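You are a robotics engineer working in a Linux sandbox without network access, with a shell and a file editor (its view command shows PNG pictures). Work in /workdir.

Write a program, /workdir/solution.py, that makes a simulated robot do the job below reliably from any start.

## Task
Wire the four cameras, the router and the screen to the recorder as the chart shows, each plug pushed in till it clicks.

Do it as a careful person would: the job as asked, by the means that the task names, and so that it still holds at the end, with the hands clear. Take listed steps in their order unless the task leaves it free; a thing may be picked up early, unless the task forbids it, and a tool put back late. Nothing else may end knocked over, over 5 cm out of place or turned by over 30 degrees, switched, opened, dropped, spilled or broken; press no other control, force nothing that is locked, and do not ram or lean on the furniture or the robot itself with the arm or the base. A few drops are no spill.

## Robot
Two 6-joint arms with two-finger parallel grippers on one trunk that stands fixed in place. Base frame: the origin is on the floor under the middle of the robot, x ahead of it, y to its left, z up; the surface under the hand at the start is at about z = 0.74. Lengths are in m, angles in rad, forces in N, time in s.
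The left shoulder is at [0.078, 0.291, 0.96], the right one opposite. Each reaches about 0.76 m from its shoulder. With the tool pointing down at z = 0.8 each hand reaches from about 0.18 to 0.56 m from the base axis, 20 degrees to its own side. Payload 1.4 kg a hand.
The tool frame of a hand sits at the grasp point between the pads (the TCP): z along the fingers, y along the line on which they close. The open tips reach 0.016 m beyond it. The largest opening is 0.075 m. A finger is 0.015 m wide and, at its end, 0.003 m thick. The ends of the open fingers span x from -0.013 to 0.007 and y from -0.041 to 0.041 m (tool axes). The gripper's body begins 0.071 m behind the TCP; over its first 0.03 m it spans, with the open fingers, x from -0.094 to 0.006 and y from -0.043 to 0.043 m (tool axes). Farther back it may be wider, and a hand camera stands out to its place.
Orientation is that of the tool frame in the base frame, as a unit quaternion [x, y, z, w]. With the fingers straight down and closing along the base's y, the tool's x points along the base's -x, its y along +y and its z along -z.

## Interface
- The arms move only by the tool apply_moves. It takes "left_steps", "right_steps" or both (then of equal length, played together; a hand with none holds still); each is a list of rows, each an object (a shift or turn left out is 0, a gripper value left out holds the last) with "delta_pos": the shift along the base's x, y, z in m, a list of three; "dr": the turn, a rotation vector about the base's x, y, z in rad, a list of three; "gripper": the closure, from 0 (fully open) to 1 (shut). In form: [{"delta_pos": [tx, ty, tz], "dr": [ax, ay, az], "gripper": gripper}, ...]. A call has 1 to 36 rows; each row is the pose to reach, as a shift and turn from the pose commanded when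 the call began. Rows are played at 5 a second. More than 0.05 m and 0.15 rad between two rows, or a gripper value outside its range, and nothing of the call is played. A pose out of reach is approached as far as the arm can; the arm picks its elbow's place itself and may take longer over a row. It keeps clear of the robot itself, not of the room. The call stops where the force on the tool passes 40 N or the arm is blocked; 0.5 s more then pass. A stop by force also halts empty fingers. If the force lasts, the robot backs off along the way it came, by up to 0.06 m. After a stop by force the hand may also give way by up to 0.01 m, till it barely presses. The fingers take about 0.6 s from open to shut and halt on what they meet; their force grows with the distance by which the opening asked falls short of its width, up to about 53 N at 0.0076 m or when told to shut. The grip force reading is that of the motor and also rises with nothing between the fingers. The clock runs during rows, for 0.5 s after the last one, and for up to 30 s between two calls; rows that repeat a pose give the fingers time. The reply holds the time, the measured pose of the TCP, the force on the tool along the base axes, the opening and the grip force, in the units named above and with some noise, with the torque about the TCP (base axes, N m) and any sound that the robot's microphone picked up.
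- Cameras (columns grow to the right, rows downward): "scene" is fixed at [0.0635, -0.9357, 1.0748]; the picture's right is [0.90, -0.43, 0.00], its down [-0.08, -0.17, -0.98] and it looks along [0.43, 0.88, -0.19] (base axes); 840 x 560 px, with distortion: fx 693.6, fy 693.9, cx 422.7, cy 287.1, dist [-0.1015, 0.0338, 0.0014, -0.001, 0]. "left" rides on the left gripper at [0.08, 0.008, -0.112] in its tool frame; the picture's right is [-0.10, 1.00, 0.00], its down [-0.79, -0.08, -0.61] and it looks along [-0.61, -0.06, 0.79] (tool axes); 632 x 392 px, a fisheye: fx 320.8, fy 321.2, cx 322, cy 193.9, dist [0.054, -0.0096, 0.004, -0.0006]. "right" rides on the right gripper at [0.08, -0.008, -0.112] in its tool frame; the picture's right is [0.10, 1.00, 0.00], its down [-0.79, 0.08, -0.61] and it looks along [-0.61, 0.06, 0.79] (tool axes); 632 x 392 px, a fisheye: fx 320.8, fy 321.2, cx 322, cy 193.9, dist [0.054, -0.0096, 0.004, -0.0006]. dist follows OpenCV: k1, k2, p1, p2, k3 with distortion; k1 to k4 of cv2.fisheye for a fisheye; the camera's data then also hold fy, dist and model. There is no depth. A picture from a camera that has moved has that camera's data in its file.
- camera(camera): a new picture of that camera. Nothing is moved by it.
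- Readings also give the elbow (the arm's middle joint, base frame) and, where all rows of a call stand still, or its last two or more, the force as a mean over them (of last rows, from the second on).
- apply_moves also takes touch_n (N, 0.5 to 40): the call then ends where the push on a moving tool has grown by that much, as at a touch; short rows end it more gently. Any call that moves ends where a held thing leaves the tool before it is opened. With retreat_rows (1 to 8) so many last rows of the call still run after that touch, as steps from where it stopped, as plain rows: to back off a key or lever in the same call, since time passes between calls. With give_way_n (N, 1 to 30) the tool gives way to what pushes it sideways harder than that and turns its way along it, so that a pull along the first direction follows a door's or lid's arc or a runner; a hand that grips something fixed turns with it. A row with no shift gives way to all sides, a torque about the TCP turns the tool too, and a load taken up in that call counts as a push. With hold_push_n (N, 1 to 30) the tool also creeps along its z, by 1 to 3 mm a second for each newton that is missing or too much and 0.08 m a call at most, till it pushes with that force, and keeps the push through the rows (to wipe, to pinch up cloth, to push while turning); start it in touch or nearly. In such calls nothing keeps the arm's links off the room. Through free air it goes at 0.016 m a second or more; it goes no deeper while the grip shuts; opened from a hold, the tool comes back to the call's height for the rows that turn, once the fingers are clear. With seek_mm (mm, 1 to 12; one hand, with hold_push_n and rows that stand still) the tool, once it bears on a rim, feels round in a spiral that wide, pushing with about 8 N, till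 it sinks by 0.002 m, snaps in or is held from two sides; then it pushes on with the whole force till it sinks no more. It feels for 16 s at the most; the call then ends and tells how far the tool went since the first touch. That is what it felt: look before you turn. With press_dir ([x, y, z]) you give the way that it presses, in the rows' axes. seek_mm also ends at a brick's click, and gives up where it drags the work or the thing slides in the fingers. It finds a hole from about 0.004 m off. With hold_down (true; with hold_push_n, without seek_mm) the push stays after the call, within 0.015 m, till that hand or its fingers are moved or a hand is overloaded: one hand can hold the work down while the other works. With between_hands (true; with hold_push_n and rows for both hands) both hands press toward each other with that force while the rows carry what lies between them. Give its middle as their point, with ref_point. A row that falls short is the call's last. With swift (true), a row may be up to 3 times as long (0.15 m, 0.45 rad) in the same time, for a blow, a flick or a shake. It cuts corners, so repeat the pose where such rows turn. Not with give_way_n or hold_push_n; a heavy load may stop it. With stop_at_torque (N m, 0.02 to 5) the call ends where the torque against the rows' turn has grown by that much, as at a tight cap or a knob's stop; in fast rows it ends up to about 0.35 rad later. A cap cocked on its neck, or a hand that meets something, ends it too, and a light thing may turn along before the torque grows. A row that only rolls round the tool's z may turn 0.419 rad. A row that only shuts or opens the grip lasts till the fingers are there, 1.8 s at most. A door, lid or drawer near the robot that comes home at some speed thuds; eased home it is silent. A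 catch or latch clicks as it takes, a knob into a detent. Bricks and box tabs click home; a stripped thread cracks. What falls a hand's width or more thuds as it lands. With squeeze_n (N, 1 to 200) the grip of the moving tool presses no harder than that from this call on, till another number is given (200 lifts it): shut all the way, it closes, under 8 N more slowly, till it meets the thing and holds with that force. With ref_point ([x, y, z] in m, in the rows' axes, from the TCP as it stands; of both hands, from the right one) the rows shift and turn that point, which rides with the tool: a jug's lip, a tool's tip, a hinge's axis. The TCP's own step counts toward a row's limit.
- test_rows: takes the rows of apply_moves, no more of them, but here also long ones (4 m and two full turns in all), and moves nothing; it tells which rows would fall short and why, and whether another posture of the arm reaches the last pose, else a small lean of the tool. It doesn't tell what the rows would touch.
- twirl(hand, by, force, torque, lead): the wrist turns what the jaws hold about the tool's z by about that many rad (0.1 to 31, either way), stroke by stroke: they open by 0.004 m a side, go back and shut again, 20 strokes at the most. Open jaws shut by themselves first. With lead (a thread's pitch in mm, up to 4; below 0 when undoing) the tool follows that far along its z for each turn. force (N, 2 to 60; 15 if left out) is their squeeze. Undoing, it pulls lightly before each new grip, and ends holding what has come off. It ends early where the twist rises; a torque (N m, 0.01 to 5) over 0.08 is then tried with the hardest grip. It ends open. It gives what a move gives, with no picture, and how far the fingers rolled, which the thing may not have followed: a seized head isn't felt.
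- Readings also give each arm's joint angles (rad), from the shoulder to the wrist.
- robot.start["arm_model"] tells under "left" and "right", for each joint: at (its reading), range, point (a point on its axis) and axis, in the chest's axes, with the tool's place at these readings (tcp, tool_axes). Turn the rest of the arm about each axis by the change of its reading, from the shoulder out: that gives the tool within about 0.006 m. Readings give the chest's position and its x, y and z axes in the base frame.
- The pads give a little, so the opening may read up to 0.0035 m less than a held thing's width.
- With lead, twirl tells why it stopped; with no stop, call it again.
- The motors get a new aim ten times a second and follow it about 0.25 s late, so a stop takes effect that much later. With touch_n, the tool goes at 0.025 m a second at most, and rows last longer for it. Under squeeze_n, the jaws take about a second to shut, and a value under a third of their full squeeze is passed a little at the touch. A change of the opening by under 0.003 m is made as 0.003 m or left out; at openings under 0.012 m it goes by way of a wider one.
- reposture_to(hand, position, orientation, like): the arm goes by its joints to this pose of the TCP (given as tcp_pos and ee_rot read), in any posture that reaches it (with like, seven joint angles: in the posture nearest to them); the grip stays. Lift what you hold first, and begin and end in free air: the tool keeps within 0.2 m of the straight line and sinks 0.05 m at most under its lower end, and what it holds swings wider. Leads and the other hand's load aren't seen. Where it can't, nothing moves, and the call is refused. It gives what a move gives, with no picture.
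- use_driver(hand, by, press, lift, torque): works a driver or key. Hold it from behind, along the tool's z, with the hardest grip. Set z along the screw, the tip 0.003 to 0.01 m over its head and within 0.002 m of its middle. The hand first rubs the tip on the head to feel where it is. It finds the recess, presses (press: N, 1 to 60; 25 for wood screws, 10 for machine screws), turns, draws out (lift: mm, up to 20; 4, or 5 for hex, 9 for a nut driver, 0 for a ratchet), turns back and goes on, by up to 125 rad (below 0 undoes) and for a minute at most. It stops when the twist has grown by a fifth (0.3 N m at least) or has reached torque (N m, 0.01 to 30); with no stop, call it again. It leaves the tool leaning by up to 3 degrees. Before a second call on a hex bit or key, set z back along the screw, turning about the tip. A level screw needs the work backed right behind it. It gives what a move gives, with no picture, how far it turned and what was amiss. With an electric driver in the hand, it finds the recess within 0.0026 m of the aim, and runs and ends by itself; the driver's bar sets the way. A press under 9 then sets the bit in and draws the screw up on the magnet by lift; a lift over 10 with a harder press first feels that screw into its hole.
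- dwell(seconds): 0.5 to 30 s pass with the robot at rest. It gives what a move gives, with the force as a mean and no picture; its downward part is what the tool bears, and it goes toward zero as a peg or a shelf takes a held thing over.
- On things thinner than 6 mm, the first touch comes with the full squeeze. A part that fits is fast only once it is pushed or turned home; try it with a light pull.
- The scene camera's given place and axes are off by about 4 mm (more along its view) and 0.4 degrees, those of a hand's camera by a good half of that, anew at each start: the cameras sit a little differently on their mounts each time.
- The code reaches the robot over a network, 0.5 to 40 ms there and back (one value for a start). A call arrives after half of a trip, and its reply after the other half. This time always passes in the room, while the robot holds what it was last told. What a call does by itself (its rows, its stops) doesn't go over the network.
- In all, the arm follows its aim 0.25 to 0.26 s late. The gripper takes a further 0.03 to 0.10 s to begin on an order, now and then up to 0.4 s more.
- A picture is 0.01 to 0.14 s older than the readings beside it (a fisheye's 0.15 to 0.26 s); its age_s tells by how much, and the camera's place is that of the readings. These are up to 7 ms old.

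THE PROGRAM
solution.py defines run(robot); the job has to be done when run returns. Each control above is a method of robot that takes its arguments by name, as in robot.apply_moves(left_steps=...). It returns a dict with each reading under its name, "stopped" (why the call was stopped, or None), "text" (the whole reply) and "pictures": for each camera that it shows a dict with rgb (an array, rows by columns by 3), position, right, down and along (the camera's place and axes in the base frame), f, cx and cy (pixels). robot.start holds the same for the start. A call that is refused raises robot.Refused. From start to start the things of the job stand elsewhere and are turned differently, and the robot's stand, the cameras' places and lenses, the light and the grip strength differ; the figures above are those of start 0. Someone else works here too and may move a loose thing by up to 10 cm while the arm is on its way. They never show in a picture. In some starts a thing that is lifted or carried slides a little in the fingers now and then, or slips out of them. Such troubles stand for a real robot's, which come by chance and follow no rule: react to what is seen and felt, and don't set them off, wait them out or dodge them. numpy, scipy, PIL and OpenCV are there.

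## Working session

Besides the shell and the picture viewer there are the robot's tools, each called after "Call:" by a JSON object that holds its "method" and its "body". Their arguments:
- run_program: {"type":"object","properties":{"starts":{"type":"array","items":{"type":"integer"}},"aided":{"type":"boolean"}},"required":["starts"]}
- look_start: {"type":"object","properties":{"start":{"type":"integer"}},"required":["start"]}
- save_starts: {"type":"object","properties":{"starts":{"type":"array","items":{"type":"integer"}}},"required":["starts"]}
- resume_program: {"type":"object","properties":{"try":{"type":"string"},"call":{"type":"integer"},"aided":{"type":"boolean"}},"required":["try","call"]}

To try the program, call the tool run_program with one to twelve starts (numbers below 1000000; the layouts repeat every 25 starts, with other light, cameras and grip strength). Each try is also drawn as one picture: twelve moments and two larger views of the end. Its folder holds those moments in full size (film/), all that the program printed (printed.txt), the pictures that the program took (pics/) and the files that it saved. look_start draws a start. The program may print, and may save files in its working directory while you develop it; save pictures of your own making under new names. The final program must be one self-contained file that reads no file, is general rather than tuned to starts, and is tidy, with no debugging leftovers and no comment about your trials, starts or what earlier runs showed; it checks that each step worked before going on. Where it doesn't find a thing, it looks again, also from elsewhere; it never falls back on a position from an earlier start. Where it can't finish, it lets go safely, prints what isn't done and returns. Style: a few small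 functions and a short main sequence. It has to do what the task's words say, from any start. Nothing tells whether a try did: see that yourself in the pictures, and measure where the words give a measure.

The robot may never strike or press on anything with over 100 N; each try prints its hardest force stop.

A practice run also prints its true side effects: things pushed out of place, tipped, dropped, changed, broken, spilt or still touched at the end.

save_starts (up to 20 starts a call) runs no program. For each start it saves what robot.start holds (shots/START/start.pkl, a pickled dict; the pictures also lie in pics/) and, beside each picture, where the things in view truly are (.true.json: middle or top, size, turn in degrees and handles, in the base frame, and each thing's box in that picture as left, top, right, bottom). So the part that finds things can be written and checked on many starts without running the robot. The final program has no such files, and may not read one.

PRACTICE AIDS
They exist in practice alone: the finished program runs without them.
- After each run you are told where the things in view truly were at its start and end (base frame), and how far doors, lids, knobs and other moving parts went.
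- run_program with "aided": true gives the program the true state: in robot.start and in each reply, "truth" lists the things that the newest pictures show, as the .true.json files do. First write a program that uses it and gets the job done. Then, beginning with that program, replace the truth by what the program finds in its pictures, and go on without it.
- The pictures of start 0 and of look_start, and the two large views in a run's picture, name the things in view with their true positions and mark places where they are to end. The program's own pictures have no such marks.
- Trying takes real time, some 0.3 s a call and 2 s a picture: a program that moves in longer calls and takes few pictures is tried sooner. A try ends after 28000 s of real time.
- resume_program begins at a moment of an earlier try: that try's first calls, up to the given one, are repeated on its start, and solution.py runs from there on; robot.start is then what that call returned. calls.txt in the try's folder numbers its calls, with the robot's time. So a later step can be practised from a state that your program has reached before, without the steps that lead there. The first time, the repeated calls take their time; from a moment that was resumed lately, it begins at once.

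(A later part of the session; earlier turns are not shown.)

```bash
cd /workdir && cat src/30_model.py src/50_arm.py
```

```text
# ---------------------------------------------------------------- where an arm truly is

JOINTS = [0, 1, 3, 4, 5, 6]  # the readings that belong to moving joints


class ArmModel:
    """Kinematics of one arm and a running estimate of how the true arm departs from its readings."""

    OFFSET, BENCH, MOUNT, SAG, PLAY = slice(0, 6), slice(6, 12), slice(12, 18), 18, slice(19, 25)
    PLAY_SPREAD = np.array([.003, .002, .003, .004, .004, .004])

    def __init__(self, start, side):
        model, picture = start["arm_model"][side], start["pictures"][side]
        chest = np.array(start["chest position"])
        self.rest = np.array(model["at"])[JOINTS]
        self.limits = np.array(model["range"])[JOINTS].T
        self.points = np.array(model["point"])[JOINTS] + chest
        self.axes = unit(np.array(model["axis"])[JOINTS])
        self.rest_tool = Pose(chest + model["tcp"], turn(turn_vector(np.array(model["tool_axes"]).T)))
        camera = np.array([picture[axis] for axis in ("right", "down", "along")]).T
        self.q = np.array(start[side + "_joint angles"])[JOINTS]
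        self.given_mount = self.read_tool(self.q).inverse() * Pose(picture["position"], turn(turn_vector(camera)))
        self.state = np.zeros(25)
        self.state[self.OFFSET] = 0, .004, .012, 0, 0, 0
        self.state[self.BENCH] = .5, -.05, .74, 0, 0, 0
        self.state[self.SAG] = .04
        spread = np.r_[.008, .008, .012, .06, .03, .06, .1, .15, .006, .003, .003, .04,
                       [.0015] * 3, [.003] * 3, .02, self.PLAY_SPREAD]
        self.doubt = np.diag(spread ** 2)

    def links(self, q):
        """How each link has moved from rest at these joint angles."""
        moved, result = Pose(), []
        for point, axis, angle in zip(self.points, self.axes, q - self.rest):
            R = turn(axis * angle)
            moved = moved * Pose(point - R @ point, R)
            result.append(moved)
        return result

    def read_tool(self, q):
        """The tool in the base frame, as the robot itself reckons it."""
        return self.links(q)[-1] * self.rest_tool

    def bench(self, state=None):
        return Pose().nudged((self.state if state is None else state)[self.BENCH])

    def mount(self, state=None):
        return self.given_mount.nudged((self.state if state is None else state)[self.MOUNT])

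    def true_angles(self, q, state):
        angles = q + state[self.OFFSET] + state[self.PLAY]
        angles[1] += state[self.SAG] * (.26 * np.sin(q[1]) + .25 * np.sin(q[1] + q[2]) - .35)
        return angles

    def tool(self, q, state=None):
        """The true tool in the bench frame."""
        state = self.state if state is None else state
        return self.bench(state).inverse() * self.read_tool(self.true_angles(q, state))

    def camera(self, state=None):
        return self.tool(self.q, state) * self.mount(state)

    def solve(self, tool, q=None):
        """Joint readings that put the true tool at this pose, or None."""
        goal = self.bench() * tool
        if q is None:
            out = goal.p - self.points[0]
            bearing = np.arctan2(out[1], out[0])
            q = np.array([bearing, .7, 1.5, .5, 1.57, wrap(bearing - tool_yaw(goal))])
            q[[0, 5]] *= self.axes[0, 2]
        for _ in range(25):
            links = self.links(self.true_angles(q, self.state))
            now = links[-1] * self.rest_tool
            miss = np.r_[goal.p - now.p, cv2.Rodrigues(goal.R @ now.R.T)[0].ravel()]
            if abs(miss).max() < 3e-5:
                return q
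            axes = np.array([link.R @ axis for link, axis in zip(links, self.axes)])
            arms = now.p - np.array([link(point) for link, point in zip(links, self.points)])
            J = np.vstack([np.cross(axes, arms).T, axes.T])
            step = np.linalg.solve(J.T @ J + 1e-6 * np.eye(6), J.T @ miss)
            q = q + step * min(1, .4 / abs(step).max())
        return None

    def leeway(self, q):
        """How far (rad) these angles are from the nearest joint limit and from a straight elbow."""
        if q is None:
            return -1.
        return min((q - self.limits[0]).min(), (self.limits[1] - q).min(), q[2] - .45)

    def moved_to(self, q):
        """Take new readings; what was known of a joint's play fades as the joint turns."""
        keep = np.ones(25)
        keep[self.PLAY] = .97 * np.exp(-abs(q - self.q) / .1)
        self.q, self.state = q, self.state * keep
        self.doubt = self.doubt * np.outer(keep, keep)
        self.doubt[self.PLAY, self.PLAY] += np.diag(self.PLAY_SPREAD ** 2 * (1 - keep[self.PLAY] ** 2))

    def learn(self, view, first=None):
        """Place the view by the marks in it and improve the estimate; first holds rough matches, if any."""
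        expected = self.camera()
        _, H = slopes(lambda state: expected.step_to(self.camera(state)), self.state)
        spread = H @ self.doubt @ H.T
        prior, step = np.linalg.inv(spread), np.zeros(6)
        stages = [(None, None, 2.)] * (first is not None) + [((10, 10), .5, .5), ((2, 2), .25, .15)]
        for reach, grain, noise in stages:
            places, pixels = match_marks(view, reach, grain) if reach else first
            if len(places) < 2:
                view.pose = expected
                return
            step, left = robust_fit(lambda s: (view.pixels(places, expected.nudged(s)) - pixels).ravel() / noise,
                                    step, prior, 6 if reach else 12)
            view.pose = expected.nudged(step)
        view.marks = int((np.linalg.norm(view.pixels(places) - pixels, axis=1) < .7).sum())
        if view.marks < 2 or (view.marks < 6 and step @ prior @ step > 40):
            view.pose, view.marks = expected, 0
            return
        gain = self.doubt @ H.T @ prior
        self.doubt = self.doubt - gain @ (spread - left) @ gain.T
        for _ in range(3):
            self.state = self.state + gain @ (step - expected.step_to(self.camera()))
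        view.mount = self.mount()

    def find_bench(self, view):
        """Search the whole view for the row of devices; tell whether it was found."""
        saved = self.state.copy(), self.doubt.copy()
        trials = []
        for distance in np.arange(.40, .63, .03):
            self.state[self.BENCH.start] = distance
            view.pose = self.camera()
            trials.append((match_marks(view, (220, 50), 1), distance))
        first, self.state[self.BENCH.start] = max(trials, key=lambda trial: len(trial[0][0]))
        self.learn(view, first)
        if view.marks < 8:
            self.state, self.doubt = saved
        return view.marks >= 8


# ---------------------------------------------------------------- moving an arm

class Arm:
    """One arm, moved by true poses in the bench frame."""

    LAG = np.array([.004, .014, .008, .004, .007, .005])  # how far friction holds each joint back

    def __init__(self, robot, side):
        self.robot, self.side = robot, side
        self.sign = 1 if side == "left" else -1
        self.model = ArmModel(robot.start, side)
        self.read(robot.start)
        self.command = self.model.read_tool(self.model.q)

    def read(self, reply):
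        q = np.array(reply[self.side + "_joint angles"])[JOINTS]
        position, J = slopes(lambda angles: self.model.read_tool(angles).p, q)
        finer = J.T @ np.linalg.solve(J @ J.T + .02 * np.eye(3), reply[self.side + "_tcp_pos"] - position)
        self.model.moved_to(q + finer)
        self.opening = reply[self.side + "_width"]
        self.reply = reply

    @property
    def tool(self):
        return self.model.tool(self.model.q)

    def picture(self):
        picture = self.robot.camera(camera=self.side)["pictures"][self.side]
        return View(picture, self.model.camera(), self.model.mount(), self.opening)

    def look(self):
        view = self.picture()
        self.model.learn(view)
        return view

    def play(self, commands, opening=None, **options):
        """Play tool poses, as the robot reckons them, as rows."""
        for first in range(0, len(commands), 36):
            part = commands[first:first + 36]
            rows = [{"delta_pos": (pose.p - self.command.p).tolist(),
                     "dr": turn_vector(pose.R @ self.command.R.T).tolist()} for pose in part]
            if opening is not None:
                for row in rows:
                    row["gripper"] = 1 - opening / .075
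            self.read(self.robot.apply_moves(**{self.side + "_steps": rows}, **options))
            self.command = part[-1]
            if self.reply["stopped"] or "hold_push_n" in options:
                self.command = self.model.read_tool(self.model.q)
                break
        return not self.reply["stopped"]

    def move(self, *path, opening=None, stride=.035, rest=1, **options):
        """Go through these poses in straight lines; tell whether nothing stopped the arm."""
        commands, q, last = [self.command], self.model.q, self.tool
        for goal in path:
            spin = turn_vector(goal.R @ last.R.T)
            count = int(max(np.linalg.norm(goal.p - last.p) / stride, np.linalg.norm(spin) / .12)) + 1
            for share in np.arange(1, count + 1) / count:
                ahead = self.model.solve(Pose(last.p + share * (goal.p - last.p), turn(share * spin) @ last.R), q)
                if self.model.leeway(ahead) < 0:
                    return False
                lead = self.LAG * np.clip((ahead - q) / .004, -1, 1)
                commands += rows_between(commands[-1], self.model.read_tool(ahead + lead))
                q = ahead
            last = goal
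        return self.play(commands[1:] + commands[-1:] * rest, opening, **options)


def rows_between(a, b):
    """Poses from a to b, each no farther from the last than a row may be."""
    step = a.step_to(b)
    count = int(max(np.linalg.norm(step[:3]) / .049, np.linalg.norm(step[3:]) / .14)) + 1
    return [a.nudged(step * k / count) for k in range(1, count + 1)]
```

```bash
cd /workdir && cat src/40_plugs.py
```

```text
# ---------------------------------------------------------------- plugs in pictures

@dataclass(frozen=True)
class Shape:
    """A plug about the middle of its body: x toward the nose, y across its wide face."""
    half: tuple          # half length, width and height of the body
    corner: float        # radius of the body's edges
    boot: tuple          # length of the conical boot, its radius at the body and at the cord
    nose: float          # length of the metal nose


NETWORK_PLUG = Shape((.014, .008, .0065), .002, (.012, .0051, .003), .013)
SCREEN_PLUG = Shape((.014, .010, .0065), .002, (.012, .0051, .003), .010)
LYING_Z = .007  # height of the middle of a plug that lies flat


def shape_of(colour):
    return SCREEN_PLUG if colour == "black" else NETWORK_PLUG


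def outline(shape, eye):
    """Points on a plug's outline as seen from eye, their outward normals, and which lie on the boot."""
    core = np.array(shape.half) - shape.corner
    points, normals = [], []
    for along, (i, j) in enumerate([(1, 2), (0, 2), (0, 1)]):
        for a, b in product((-1, 1), repeat=2):
            if (a * eye[i] > core[i]) != (b * eye[j] > core[j]):
                edge = np.zeros((int(core[along] / .0006) + 1, 3))
                edge[:, along], edge[:, i], edge[:, j] = np.linspace(-1, 1, len(edge)), a, b
                normal = unit(np.cross(np.eye(3)[along], edge[0] * core - eye))
                normal *= np.sign(normal @ (edge[0] * core))
                points.append(edge * core + shape.corner * normal)
                normals.append(np.tile(normal, (len(edge), 1)))
    body = sum(map(len, points))
    share = np.linspace(.1, .95, 10)[:, None]
    spine = (-shape.half[0] - share * shape.boot[0]) * (1, 0, 0)
    for side in (-1, 1):
        normal = side * unit(np.cross((1, 0, 0), eye))
        points.append(spine + (shape.boot[1] + share * (shape.boot[2] - shape.boot[1])) * normal)
        normals.append(np.tile(normal, (len(share), 1)))
    points, normals = np.vstack(points), np.vstack(normals)
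    boot = np.arange(len(points)) >= body
    beside_body = ((points - eye) @ normals[:body].T).max(axis=1) > shape.corner + .001
    shown = ~boot | beside_body
    return points[shown], normals[shown], boot[shown]


def wood_colour(view):
    """The colour of the bare table in this view."""
    spots = [(x, y, 0) for x in np.arange(-.3, -.02, .01) for y in np.arange(-.45, .45, .01)]
    pixels = view.pixels(spots)
    colours = sample(view.smooth, pixels)[sample(view.clear, pixels) > .5]
    return np.median(colours, axis=0) if len(colours) > 20 else np.array([190., 160, 120])


def likeness(view, colour):
    """For each pixel, from 0 to 1, how much it looks like a lead of this colour."""
    if colour not in view.likenesses:
        wood = np.log(wood_colour(view) + 10)
        r, g, b = np.moveaxis(np.log(view.smooth + 10) - wood.astype(np.float32), 2, 0)
        tint = wood[0] - wood[2]
        margins = {"blue": lambda: [(b - r - tint - .35) / .3, (b - g - .6 * tint - .1) / .2],
                   "green": lambda: [(g - r - .4 * tint - .2) / .25, (g - b + .6 * tint - .2) / .2],
                   "red": lambda: [(r - g - .5) / .3],
                   "yellow": lambda: [(g - b - .38) / .3, .5 - abs(r - g - .05) / .2 + 1.3, (g + 1) / .3],
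                   "white": lambda: [((b - r) / tint - .4) / .3, (b + .15) / .2, (r + .5) / .2],
                   "black": lambda: [(-r - .9) / .4, (-g - .8) / .4, (-b - .55) / .4, (.4 - abs(r - g + .3 * tint)) / .2]}
        view.likenesses[colour] = np.clip(.5 + np.min(margins[colour](), axis=0), 0, 1).astype(np.float32)
    return view.likenesses[colour]


def find_edges(view, colour, pose, reach, shape=None, visible=None):
    """For points on the plug's expected outline, the nearby edges in the picture."""
    points, normals, boot = outline(shape or shape_of(colour), pose.inverse()(view.pose.p))
    at = view.pixels(pose(points))
    out = unit(view.pixels(pose(points + 1e-4 * normals)) - at)
    offsets = np.arange(-reach - 2, reach + 2.1, .5)
    line = at[:, None] + offsets[:, None] * out[:, None]
    colours, like = sample(view.smooth, line), sample(likeness(view, colour), line)
    contrast = np.linalg.norm(colours[:, 6:-2] - colours[:, 2:-6], axis=2)
    drop = np.clip(like[:, :-8] - like[:, 8:], 0, 1)
    rows = np.arange(len(points))
    best = np.clip((contrast * np.minimum(drop, .4)).argmax(axis=1), 1, contrast.shape[1] - 2)
    before, peak, after = (contrast[rows, best + k] for k in (-1, 0, 1))
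    found = at + (offsets[best + 4] + .5 * np.clip(peak_offset(before, peak, after), -1, 1))[:, None] * out
    shown = sample(view.clear, at) > .5 if visible is None else visible(points, normals, boot)
    good = shown & (drop[rows, best] > .25) & (peak > 8) & (peak >= np.maximum(before, after))
    return points[good], found[good], out[good], shown.sum()


def fit_plug(views, colour, pose, spread, reaches=(6, 3, 2), about=None, visible=None):
    """Fit the plug's outline to the views, near the pose about with this spread in its own axes.

    Returns its pose and the share of the outline that was found.
    """
    about = about or pose
    step, prior = about.step_to(pose), np.diag(np.array(spread) ** -2.)
    for reach in reaches:
        edges = [(view, *find_edges(view, colour, about.nudged(step), reach, visible=visible)) for view in views]

        def misfit(s):
            trial = about.nudged(s)
            return np.concatenate([((view.pixels(trial(points)) - found) * out).sum(axis=1)
                                   for view, points, found, out, _ in edges])

        if len(misfit(step)) < 8:
            return pose, 0.
        step, _ = robust_fit(lambda s: misfit(s) / (.2 + .15 * reach), step, prior, 4)
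    return about.nudged(step), (abs(misfit(step)) < 1).sum() / sum(edge[-1] for edge in edges)


def outline_contrast(view, colour, pose, shifts):
    """How well the colour fills the plug's outline, and no more, for each shift of it in the picture."""
    shape = shape_of(colour)
    points, normals, boot = outline(shape, pose.inverse()(view.pose.p))
    cord = [(-shape.half[0] - back, 0, 0) for back in (.003, .006, .009, .012, .016, .02)]
    ahead = [(shape.half[0] + front, 0, 0) for front in (.008, .012, .016, .02)]
    inner, outer, behind, before = (sample(likeness(view, colour), view.pixels(pose(p)) + shifts[:, None])
                                    for p in (points - .0015 * normals, points + .002 * normals, cord, ahead))
    fill = inner - .7 * outer
    return .65 * fill[:, ~boot].mean(axis=1) + .15 * fill[:, boot].sum(axis=1) / max(boot.sum(), 1) \
        + .2 * behind.mean(axis=1) - .05 * before.mean(axis=1)


@dataclass
class Sighting:
    pose: Pose
    quality: float
    view: View


def spot_plugs(view, colour):
    """Loose plugs of this colour that the view shows on the table, the clearest first."""
    mask = (likeness(view, colour) * view.clear > .5).astype(np.uint8)
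    thickness = cv2.distanceTransform(np.pad(cv2.medianBlur(mask, 3), 1), cv2.DIST_L2, 5)[1:-1, 1:-1]
    rows, columns = np.nonzero((thickness > 2.9) & (thickness >= cv2.dilate(thickness, np.ones((7, 7)))))
    spots = view.at_height(np.c_[columns, rows], LYING_Z)
    scale = np.linalg.norm(spots - view.pose.p, axis=1) / view.focal[0]
    radius = thickness[rows, columns] * scale
    likely = (radius > .0042) & (radius < .015) & (spots[:, 0] < -.005) & (spots[:, 0] > -.4) & (scale < .0015)
    tried, sightings = [], []
    for k in sorted(np.flatnonzero(likely), key=lambda k: -radius[k]):
        if len(tried) > 11 or any(np.linalg.norm(spots[k] - other) < .012 for other in tried):
            continue
        tried.append(spots[k])
        shifts = np.array(list(product(np.linspace(-.009, .009, 13) / scale[k], repeat=2)))
        yaws = np.linspace(-np.pi, np.pi, 24, endpoint=False)
        scores = np.array([outline_contrast(view, colour, level(spots[k], yaw), shifts) for yaw in yaws])
        i, j = np.unravel_index(scores.argmax(), scores.shape)
        if scores[i, j] > .5:
            guess = level(view.at_height(shifts[j] + (columns[k], rows[k]), LYING_Z), yaws[i])
            pose, found = fit_plug([view], colour, guess, (.005, .005, .001, .08, .04, .2), (4, 2, 2))
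            quality = (found + outline_contrast(view, colour, pose, np.zeros((1, 2)))[0]) / 2
            if quality > .55:
                sightings.append(Sighting(pose, quality, view))
    return distinct(sightings)


def distinct(sightings):
    kept = []
    for sighting in sorted(sightings, key=lambda s: -s.quality):
        if all(np.linalg.norm(sighting.pose.p - other.pose.p) > .014 for other in kept):
            kept.append(sighting)
    return kept
```

```bash
cd /workdir && cat dev.py exp.py solution.py mont.py
```

```text
import sys,pickle,time,os
import numpy as np,cv2
import core
from core import *
np.set_printoptions(precision=1,suppress=True,linewidth=200)
def show(P): return f"{P.p*1000} ypr{np.degrees(Rotation.from_matrix(P.R).as_euler('ZYX'))}"
def overlay(view,items,scale=1,box=None):
    im=view.rgb[:,:,::-1]; o=np.zeros(2)
    if box is not None:
        c=view.pixels(box[0]); w,h=box[1]; o=np.clip(np.round(c-(w/2,h/2)),0,(632-w,392-h)).astype(int); im=im[o[1]:o[1]+h,o[0]:o[0]+w]
    im=cv2.resize(im,None,fx=scale,fy=scale,interpolation=cv2.INTER_CUBIC); txt=[]
    for col,P,t in items:
        pts,_,_=outline(shape_of(col),P.inverse()(view.pose.p))
        for p in (view.pixels(P(pts))-o+.5)*scale-.5: cv2.circle(im,tuple(np.round(p).astype(int)),0 if scale<3 else 1,(255,0,255),-1)
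        p=(view.pixels(P([.014+shape_of(col).nose,0,0]))-o+.5)*scale-.5; cv2.circle(im,tuple(np.round(p).astype(int)),2,(255,255,0),-1); txt.append((p,t))
    im=im[::-1,::-1].copy()
    for p,t in txt: cv2.putText(im,t,(int(im.shape[1]-p[0]),int(im.shape[0]-p[1])),0,.4,(255,0,0))
    return im
def tile(ims,cols,f='/workdir/tmp/a.png'):
    ims=list(ims)
    while len(ims)%cols: ims.append(ims[0]*0)
    cv2.imwrite(f,np.vstack([np.hstack(ims[i:i+cols]) for i in range(0,len(ims),cols)]))
def extra(r): return {k:v for k,v in r.items() if not k.startswith(('left','right','chest','text','pictures','truth'))}
class Logged:
    """Development wrapper: records every call and reply."""
    def __init__(s,robot):
        s.robot=robot; s.start=robot.start; s.Refused=robot.Refused; s.n=0; s.t=0
        s.f=open('calls.pkl','wb'); s.dump(('start',{},robot.start))
    def dump(s,c):
        r=dict(c[2]); r['pictures']={k:{**p,'rgb':None} for k,p in r.get('pictures',{}).items()}
        pickle.dump((c[0],c[1],r),s.f); s.f.flush()
    def __getattr__(s,name):
        def f(**kw):
            r=getattr(s.robot,name)(**kw); s.n+=1; s.dump((name,kw,r)); s.t=r.get('t',s.t)
            e={k:v for k,v in extra(r).items() if k not in('t','taken') and v}
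            if e: print(f'   [#{s.n} t={s.t}]',e)
            return r
        return f
def calls(d):
    out=[]
    with open(d+'/calls.pkl','rb') as f:
        while True:
            try: out.append(pickle.load(f))
            except EOFError: return out
from dev import *
TILT=.7
GRIP=tool_pose((-.008,0,.0095),0,TILT)
class Fake: pass
def setup(robot):
    if 'arm_model' not in robot.start:
        S=pickle.load(open(open('/workdir/tmp/resume').read().strip(),'rb'))
        for a in S['arms'].values(): a.robot=robot; a.read(robot.start)
        return S
    arms={s:Arm(robot,s) for s in ('left','right')}
    for a in arms.values():
        a.play(rows_between(a.command,tool_pose((.28,a.sign*.33,.99),0,0)))
    for a in arms.values():
        g=tool_pose((.31,-.05+a.sign*.16,.93),0,.7)
        a.play(rows_between(a.command,g)+[g]); v=a.picture(); print(a.model.find_bench(v),v.marks,a.model.state[6:9]*1000)
        a.move(tool_pose((-.2,a.sign*.33,.2),0,.4)); a.look()
    return dict(arms=arms)
def save(S,name):
    r=[a.robot for a in S['arms'].values()]
    for a in S['arms'].values(): a.robot=None
    pickle.dump(S,open(name+'.pkl','wb'))
    for a in S['arms'].values(): a.robot=r[0]
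    print('saved',name,max(a.reply['t'] for a in S['arms'].values()))
ims=[]
def held(a,col,grip,tag=''):
    v=a.look(); P,f=fit_plug([v],col,v.tool*grip,(.003,.003,.003,.02,.15,.02),(10,5,3,2),visible=lambda p,n,b:np.ones(len(p),bool))
    g=v.tool.inverse()*P
    ims.append(overlay(v,[(col,P,tag)],3,(P.p,(150,130))))
    print(tag,'marks',v.marks,'found %.2f'%f,'inhand',show(GRIP*g),'| nose',show(P*Pose((.014+shape_of(col).nose,0,0))),'w',a.opening)
    return g
def pick(a,col,k=0):
    a.move(tool_pose((-.15,a.sign*.1,.16),0,.2),opening=.075); v=a.look(); ss=spot_plugs(v,col); print([(show(s.pose),s.quality) for s in ss])
    P=sorted(ss[:2],key=lambda s:-s.pose.p[0])[k].pose; vs=[v]
    for h in (.05,.018):
        G=level(P.p,P.heading)*GRIP
        print(a.move(G.shifted(z=h),opening=.04)); v=a.look(); vs.append(v); print('err',show(G.shifted(z=h).inverse()*a.tool),v.marks)
        P,f=fit_plug(vs,col,P,(.005,.005,.002,.1,.1,.2)); print(show(P),f); ims.append(overlay(v,[(col,P,'')],3,(P.p,(150,130))))
    G=level(P.p,P.heading)*GRIP
    a.move(G,stride=.006); v=a.look(); print('err',(a.tool.p-G.p)*1000,a.reply[a.side+'_ft_force']); ims.append(overlay(v,[(col,P,'')],3,(P.p,(150,130))))
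    a.play([a.command]*2,0.); g=held(a,col,GRIP.inverse(),'shut')
    a.move(G.shifted(z=.03),stride=.01); return held(a,col,g,'lift')
def goal(sock,col,g,gap,dy=0,dz=0):
    return Pose((-gap-.014-shape_of(col).nose,SOCKET_Y[sock]+dy,SOCKET_Z+dz))*g.inverse()
def jac(a,q,point):
    m=a.model; links=m.links(q); now=links[-1]*m.rest_tool
    axes=np.array([l.R@x for l,x in zip(links,m.axes)]); arms=now(point)-np.array([l(p) for l,p in zip(links,m.points)])
    return np.vstack([np.cross(axes,arms).T,axes.T])
def torques(a): return jac(a,a.model.q,np.zeros(3)).T@np.r_[a.reply[a.side+'_ft_force'],a.reply[a.side+'_wrist_torque']]
def playq(a,qs,**kw):
    cs=[a.command]
    for q in qs: cs+=rows_between(cs[-1],a.model.read_tool(q))
    return a.play(cs[1:],**kw)
import sys; sys.path.insert(0,'/workdir')
from exp import *
K=np.array([80,80,80,10,10,10.])
def run(robot):
    sys.stdout=open('out.txt','w',buffering=1); robot=Logged(robot)
    S=setup(robot); a=S['arms']['right']; col='yellow'
    g=GRIP.inverse()*Pose((.001,.0004,.0022),turn([-.03,-.014,.01])); N=g*Pose((.027,0,0))
    def at(tag):
        v=a.look(); return f'{tag} {(a.tool*N).p*1000}'
    try:
      for dy,dz in [(0,3),(0,2),(0,1),(0,-1),(0,-2),(0,-3),(3,0),(2,0),(-2,0),(-3,0),(1.5,1.5),(-1.5,-1.5),(0,0),(0,0),(0,0)]:
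        a.move(goal('2',col,g,.025,dy/1000,dz/1000),stride=.006); s=at('back')
        a.move(goal('2',col,g,.0,dy/1000,dz/1000),stride=.003); s+=at(' near')
        q0=a.model.q.copy(); playq(a,[q0+jac(a,q0,N.p)[0]*F/K for F in (2,3,4,5,5)]); s+=at(' 5N')
        print(dy,dz,s,a.reply['right_mean force'])
      q0=a.model.solve(goal('2',col,g,-.013),a.model.q)
      for F in (6,8,10,12,14,16,19,22,25,10,0):
            qc=q0+jac(a,q0,N.p)[0]*F/K
            playq(a,[qc]*2); print(F,at(''),a.reply.get('right_mean force'))
      held(a,col,g,'in')
      for F in (-3,-5,0):
            qc=q0+jac(a,q0,N.p)[0]*F/K
            playq(a,[qc]*2); print(F,at(''),a.reply.get('right_mean force'))
      a.play([a.command]*3,.03); held(a,col,g,'open')
      a.move(a.tool.shifted(-.02,0,.04)); v=a.look(); ims.append(overlay(v,[(col,Pose((-.014,.023,.045)),'')],3,((-.01,.023,.045),(150,130))))
      a.move(tool_pose((-.04,0,.1),1.,.3)); v=a.look(); ims.append(overlay(v,[(col,Pose((-.014,.023,.045)),'')],3,((-.01,.023,.045),(150,130))))
    finally: tile(ims,4)
import sys,cv2,numpy as np,os
def mont(files,out,cols=3,scale=1.0,crop=None):
    ims=[]
    for f in files:
        im=cv2.imread(f)
        if 'scene' not in f and 'film' not in f: im=im[::-1,::-1].copy()
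        if crop: im=im[crop[1]:crop[3],crop[0]:crop[2]]
        im=cv2.resize(im,None,fx=scale,fy=scale,interpolation=cv2.INTER_CUBIC if scale>1 else cv2.INTER_AREA)
        cv2.putText(im,os.path.basename(f)[:-4],(4,16),0,0.5,(0,255,0),1)
        ims.append(im)
    h=max(i.shape[0] for i in ims); w=max(i.shape[1] for i in ims)
    ims=[cv2.copyMakeBorder(i,0,h-i.shape[0],0,w-i.shape[1],0) for i in ims]
    while len(ims)%cols: ims.append(ims[0]*0)
    cv2.imwrite(out,np.vstack([np.hstack(ims[i:i+cols]) for i in range(0,len(ims),cols)]))
if __name__=='__main__':
    crop=os.environ.get('CROP'); crop=[int(v) for v in crop.split(',')] if crop else None
    mont(sys.argv[3:],'tmp/a.png',int(sys.argv[1]),float(sys.argv[2]),crop)
```

```bash
cd /workdir && sed -i "s/if 'arm_model' not in robot.start:/if 'left' not in robot.start.get('pictures',{}) or 'right' not in robot.start['pictures']:/" exp.py && cat tmp/resume && tail -5 runs/007_start9/calls.txt | cut -c1-200; sed -n 20,30p runs/007_start9/calls.txt | cut -c1-200
```

```text
/workdir/runs/007_start9/s1.pkl
39 42.1 s camera
40 44.0 s apply_moves
41 45.5 s apply_moves
42 46.9 s apply_moves
43 46.9 s camera
20 23.0 s camera
21 24.6 s apply_moves
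22 24.6 s camera
23 28.1 s apply_moves
24 28.1 s camera
25 30.1 s apply_moves
26 30.1 s camera
27 32.7 s apply_moves
28 32.8 s camera
29 34.0 s apply_moves
30 35.1 s apply_moves
```

Call:
{"method": "resume_program", "body": {"try": "007_start9", "call": 25}}

```text
start 9: the program crashed; ended at 35 s after 6 calls; force stops 0; side effects: dc yellow lead b is still touched; picture: runs/009_start9/film.png
truly, at the start (base frame, m): blue lead middle [0.356, 0.192, 0.743]; blue plug middle [0.304, 0.05, 0.746], turned 167.0 degrees; blue plug middle [0.343, 0.042, 0.746], turned 167.0 degrees; yellow lead middle [0.4, -0.244, 0.743]; yellow plug middle [0.384, -0.093, 0.746], turned 1.0 degrees; yellow plug middle [0.424, -0.097, 0.746], turned -2.0 degrees; green lead middle [0.279, -0.3, 0.743]; green plug middle [0.306, -0.151, 0.746], turned -18.0 degrees; green plug middle [0.344, -0.164, 0.746], turned -18.0 degrees; red lead middle [0.417, 0.163, 0.743]; red plug middle [0.384, 0.016, 0.746], turned 175.0 degrees; red plug middle [0.424, 0.012, 0.746], turned 175.0 degrees; white lead middle [0.503, 0.137, 0.743]; white plug middle [0.472, -0.006, 0.746], turned 166.0 degrees; white plug middle [0.511, -0.015, 0.746], turned 166.0 degrees; black lead middle [0.467, -0.244, 0.743]
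truly, at the end (base frame, m): blue lead middle [0.356, 0.192, 0.743]; blue plug middle [0.304, 0.05, 0.746], turned 167.0 degrees; blue plug middle [0.343, 0.042, 0.746], turned 167.0 degrees; yellow lead middle [0.426, -0.138, 0.754]; yellow plug middle [0.381, -0.038, 0.746], turned -19.0 degrees; yellow plug middle [0.523, -0.015, 0.789], turned -90.0 degrees; green lead middle [0.279, -0.3, 0.743]; green plug middle [0.306, -0.151, 0.746], turned -18.0 degrees; green plug middle [0.344, -0.164, 0.746], turned -18.0 degrees; red lead middle [0.417, 0.163, 0.743]; red plug middle [0.384, 0.016, 0.746], turned 175.0 degrees; red plug middle [0.424, 0.012, 0.746], turned 175.0 degrees; white lead middle [0.503, 0.137, 0.743]; white plug middle [0.472, -0.006, 0.746], turned 166.0 degrees; white plug middle [0.511, -0.015, 0.746], turned 166.0 degrees; black lead middle [0.467, -0.244, 0.743]
Traceback (most recent call last):
  File "solution.py", line 15, in run
    print(dy,dz,s,a.reply['right_mean force'])
                  ~~~~~~~^^^^^^^^^^^^^^^^^^^^
KeyError: 'right_mean force'

During handling of the above exception, another exception occurred:

Traceback (most recent call last):
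  File "solution.py", line 27, in run
    finally: tile(ims,4)
             ~~~~^^^^^^^
  File "/workdir/dev.py", line 22, in tile
    cv2.imwrite(f,np.vstack([np.hstack(ims[i:i+cols]) for i in range(0,len(ims),cols)]))
                  ~~~~~~~~~^^^^^^^^^^^^^^^^^^^^^^^^^^^^^^^^^^^^^^^^^^^^^^^^^^^^^^^^^^^^
ValueError: need at least one array to concatenate
```

```bash
cd /workdir && cat $(ls -d runs/* | tail -1)/out.txt
```

```text
(no output)
```

```bash
cd /workdir && sed -i "s/a.reply\['right_mean force'\]/a.reply['right_ft_force']/; s/a.reply.get('right_mean force')/a.reply['right_ft_force']/" solution.py
```

```text
(no output)
```

Call:
{"method": "resume_program", "body": {"try": "007_start9", "call": 25}}

```text
start 9: the program ran to its end; ended at 140 s after 125 calls; force stops 0; side effects: none; picture: runs/010_start9/film.png
truly, at the start (base frame, m): blue lead middle [0.356, 0.192, 0.743]; blue plug middle [0.304, 0.05, 0.746], turned 167.0 degrees; blue plug middle [0.343, 0.042, 0.746], turned 167.0 degrees; yellow lead middle [0.4, -0.244, 0.743]; yellow plug middle [0.384, -0.093, 0.746], turned 1.0 degrees; yellow plug middle [0.424, -0.097, 0.746], turned -2.0 degrees; green lead middle [0.279, -0.3, 0.743]; green plug middle [0.306, -0.151, 0.746], turned -18.0 degrees; green plug middle [0.344, -0.164, 0.746], turned -18.0 degrees; red lead middle [0.417, 0.163, 0.743]; red plug middle [0.384, 0.016, 0.746], turned 175.0 degrees; red plug middle [0.424, 0.012, 0.746], turned 175.0 degrees; white lead middle [0.503, 0.137, 0.743]; white plug middle [0.472, -0.006, 0.746], turned 166.0 degrees; white plug middle [0.511, -0.015, 0.746], turned 166.0 degrees; black lead middle [0.467, -0.244, 0.743]
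truly, at the end (base frame, m): blue lead middle [0.356, 0.192, 0.743]; blue plug middle [0.304, 0.05, 0.746], turned 167.0 degrees; blue plug middle [0.343, 0.042, 0.746], turned 167.0 degrees; yellow lead middle [0.43, -0.139, 0.753]; yellow plug middle [0.381, -0.038, 0.746], turned -20.0 degrees; yellow plug middle [0.536, -0.017, 0.785], turned -90.0 degrees; green lead middle [0.279, -0.3, 0.743]; green plug middle [0.306, -0.151, 0.746], turned -18.0 degrees; green plug middle [0.344, -0.164, 0.746], turned -18.0 degrees; red lead middle [0.417, 0.163, 0.743]; red plug middle [0.384, 0.016, 0.746], turned 175.0 degrees; red plug middle [0.424, 0.012, 0.746], turned 175.0 degrees; white lead middle [0.503, 0.137, 0.743]; white plug middle [0.472, -0.006, 0.746], turned 166.0 degrees; white plug middle [0.511, -0.015, 0.746], turned 166.0 degrees; black lead middle [0.467, -0.244, 0.743]
```

```bash
cd /workdir && cat $(ls -d runs/* | tail -1)/out.txt
```

```text
0 3 back [-23.7  18.5  42.3] near [-3.4 23.9 46.3] 5N [ 0.5 25.1 49.1] [-3.9, 0.1, 0.2]
0 2 back [-23.2  19.9  43.5] near [-2.7 24.8 45.8] 5N [ 0.4 25.6 47.7] [-8.8, -4.0, 1.2]
0 1 back [-23.4  18.3  41.8] near [-4.5 23.3 43.2] 5N [ 0.3 24.8 46.2] [-4.5, -0.5, -0.7]
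0 -1 back [-24.1  18.1  40.3] near [-3.4 24.7 42.5] 5N [ 0.1 25.6 44.8] [-4.0, 0.9, 0.5]
0 -2 back [-23.1  17.9  39.3] near [-3.1 25.4 41.8] 5N [ 0.1 26.3 43.9] [-4.0, 0.2, -0.4]
0 -3 back [-23.8  19.5  37.7] near [-3.6 24.8 40.8] 5N [ 0.  25.9 43.2] [-4.0, 0.9, 0.2]
3 0 back [-22.7  22.   41.7] near [-4.4 26.5 43. ] 5N [-0.1 27.  45.6] [-2.8, 0.2, 0.5]
2 0 back [-23.8  20.6  41. ] near [-3.2 26.4 43.9] 5N [-0.1 27.8 45.9] [-3.7, 1.3, 0.0]
-2 0 back [-23.3  16.4  41.4] near [-3.  22.8 43.6] 5N [ 1.4 22.5 45.2] [-3.1, -0.4, -2.1]
-3 0 back [-24.1  16.2  41.4] near [-3.2 21.5 43. ] 5N [ 1.3 22.5 45.2] [-4.9, -0.3, -1.3]
1.5 1.5 back [-24.   20.5  42.8] near [-3.6 25.1 43.9] 5N [-0.3 26.2 46.7] [-3.3, 0.2, -0.4]
-1.5 -1.5 back [-23.7  17.2  39.7] near [-4.1 23.4 40.9] 5N [ 2.3 23.2 45.1] [-4.6, -0.7, -1.4]
0 0 back [-23.4  18.   41.4] near [-3.  25.8 43.4] 5N [-0.3 26.7 45.3] [-5.0, -0.7, -0.4]
0 0 back [-24.7  19.3  41.5] near [-2.3 24.7 43.9] 5N [-0.4 25.5 45.1] [-3.9, 1.2, -0.1]
0 0 back [-24.3  17.9  41.4] near [-3.5 23.5 42.7] 5N [ 2.  23.1 45.1] [-1.7, 0.3, -1.5]
6  [ 6.2 23.  45. ] [-3.8, 2.5, -1.3]
8  [ 6.2 23.  45. ] [-13.2, -3.3, 0.0]
10  [ 6.2 23.  45. ] [-9.6, 2.0, -0.6]
12  [ 6.5 23.  45. ] [-16.3, -3.4, 0.4]
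14  [ 6.5 23.  45. ] [-14.6, 0.4, 0.0]
16  [ 7.7 23.  45. ] [-19.2, -2.1, -0.2]
19  [ 8.4 23.1 45. ] [-21.9, -2.7, -2.0]
22  [ 8.5 23.  45. ] [-21.1, 0.7, -0.9]
   [#107 t=128.4] {'heard': 'snap'}
25  [11.3 23.  45. ] [-15.1, 4.8, -5.2]
10  [12.5 23.  44.7] [-9.2, -0.2, 0.9]
0  [12.5 23.  44.8] [1.0, -0.1, -2.1]
in marks 13 found 0.91 inhand [2.1 0.5 2.9] ypr[ 0.3  0.3 -1.5] | nose [13.6 22.9 45. ] ypr[ 0.   0.7 -0.1] w 0.0151
-3  [12.5 23.  44.8] [0.3, -0.4, -1.0]
-5  [12.5 23.  44.8] [3.6, 0.9, -2.1]
0  [12.5 23.1 44.7] [-4.1, -2.7, 1.2]
open marks 12 found 0.94 inhand [0.3 0.2 3. ] ypr[ 0.1  0.  -1.1] | nose [12.  22.7 45.3] ypr[-0.3  0.4  0.4] w 0.0299
```

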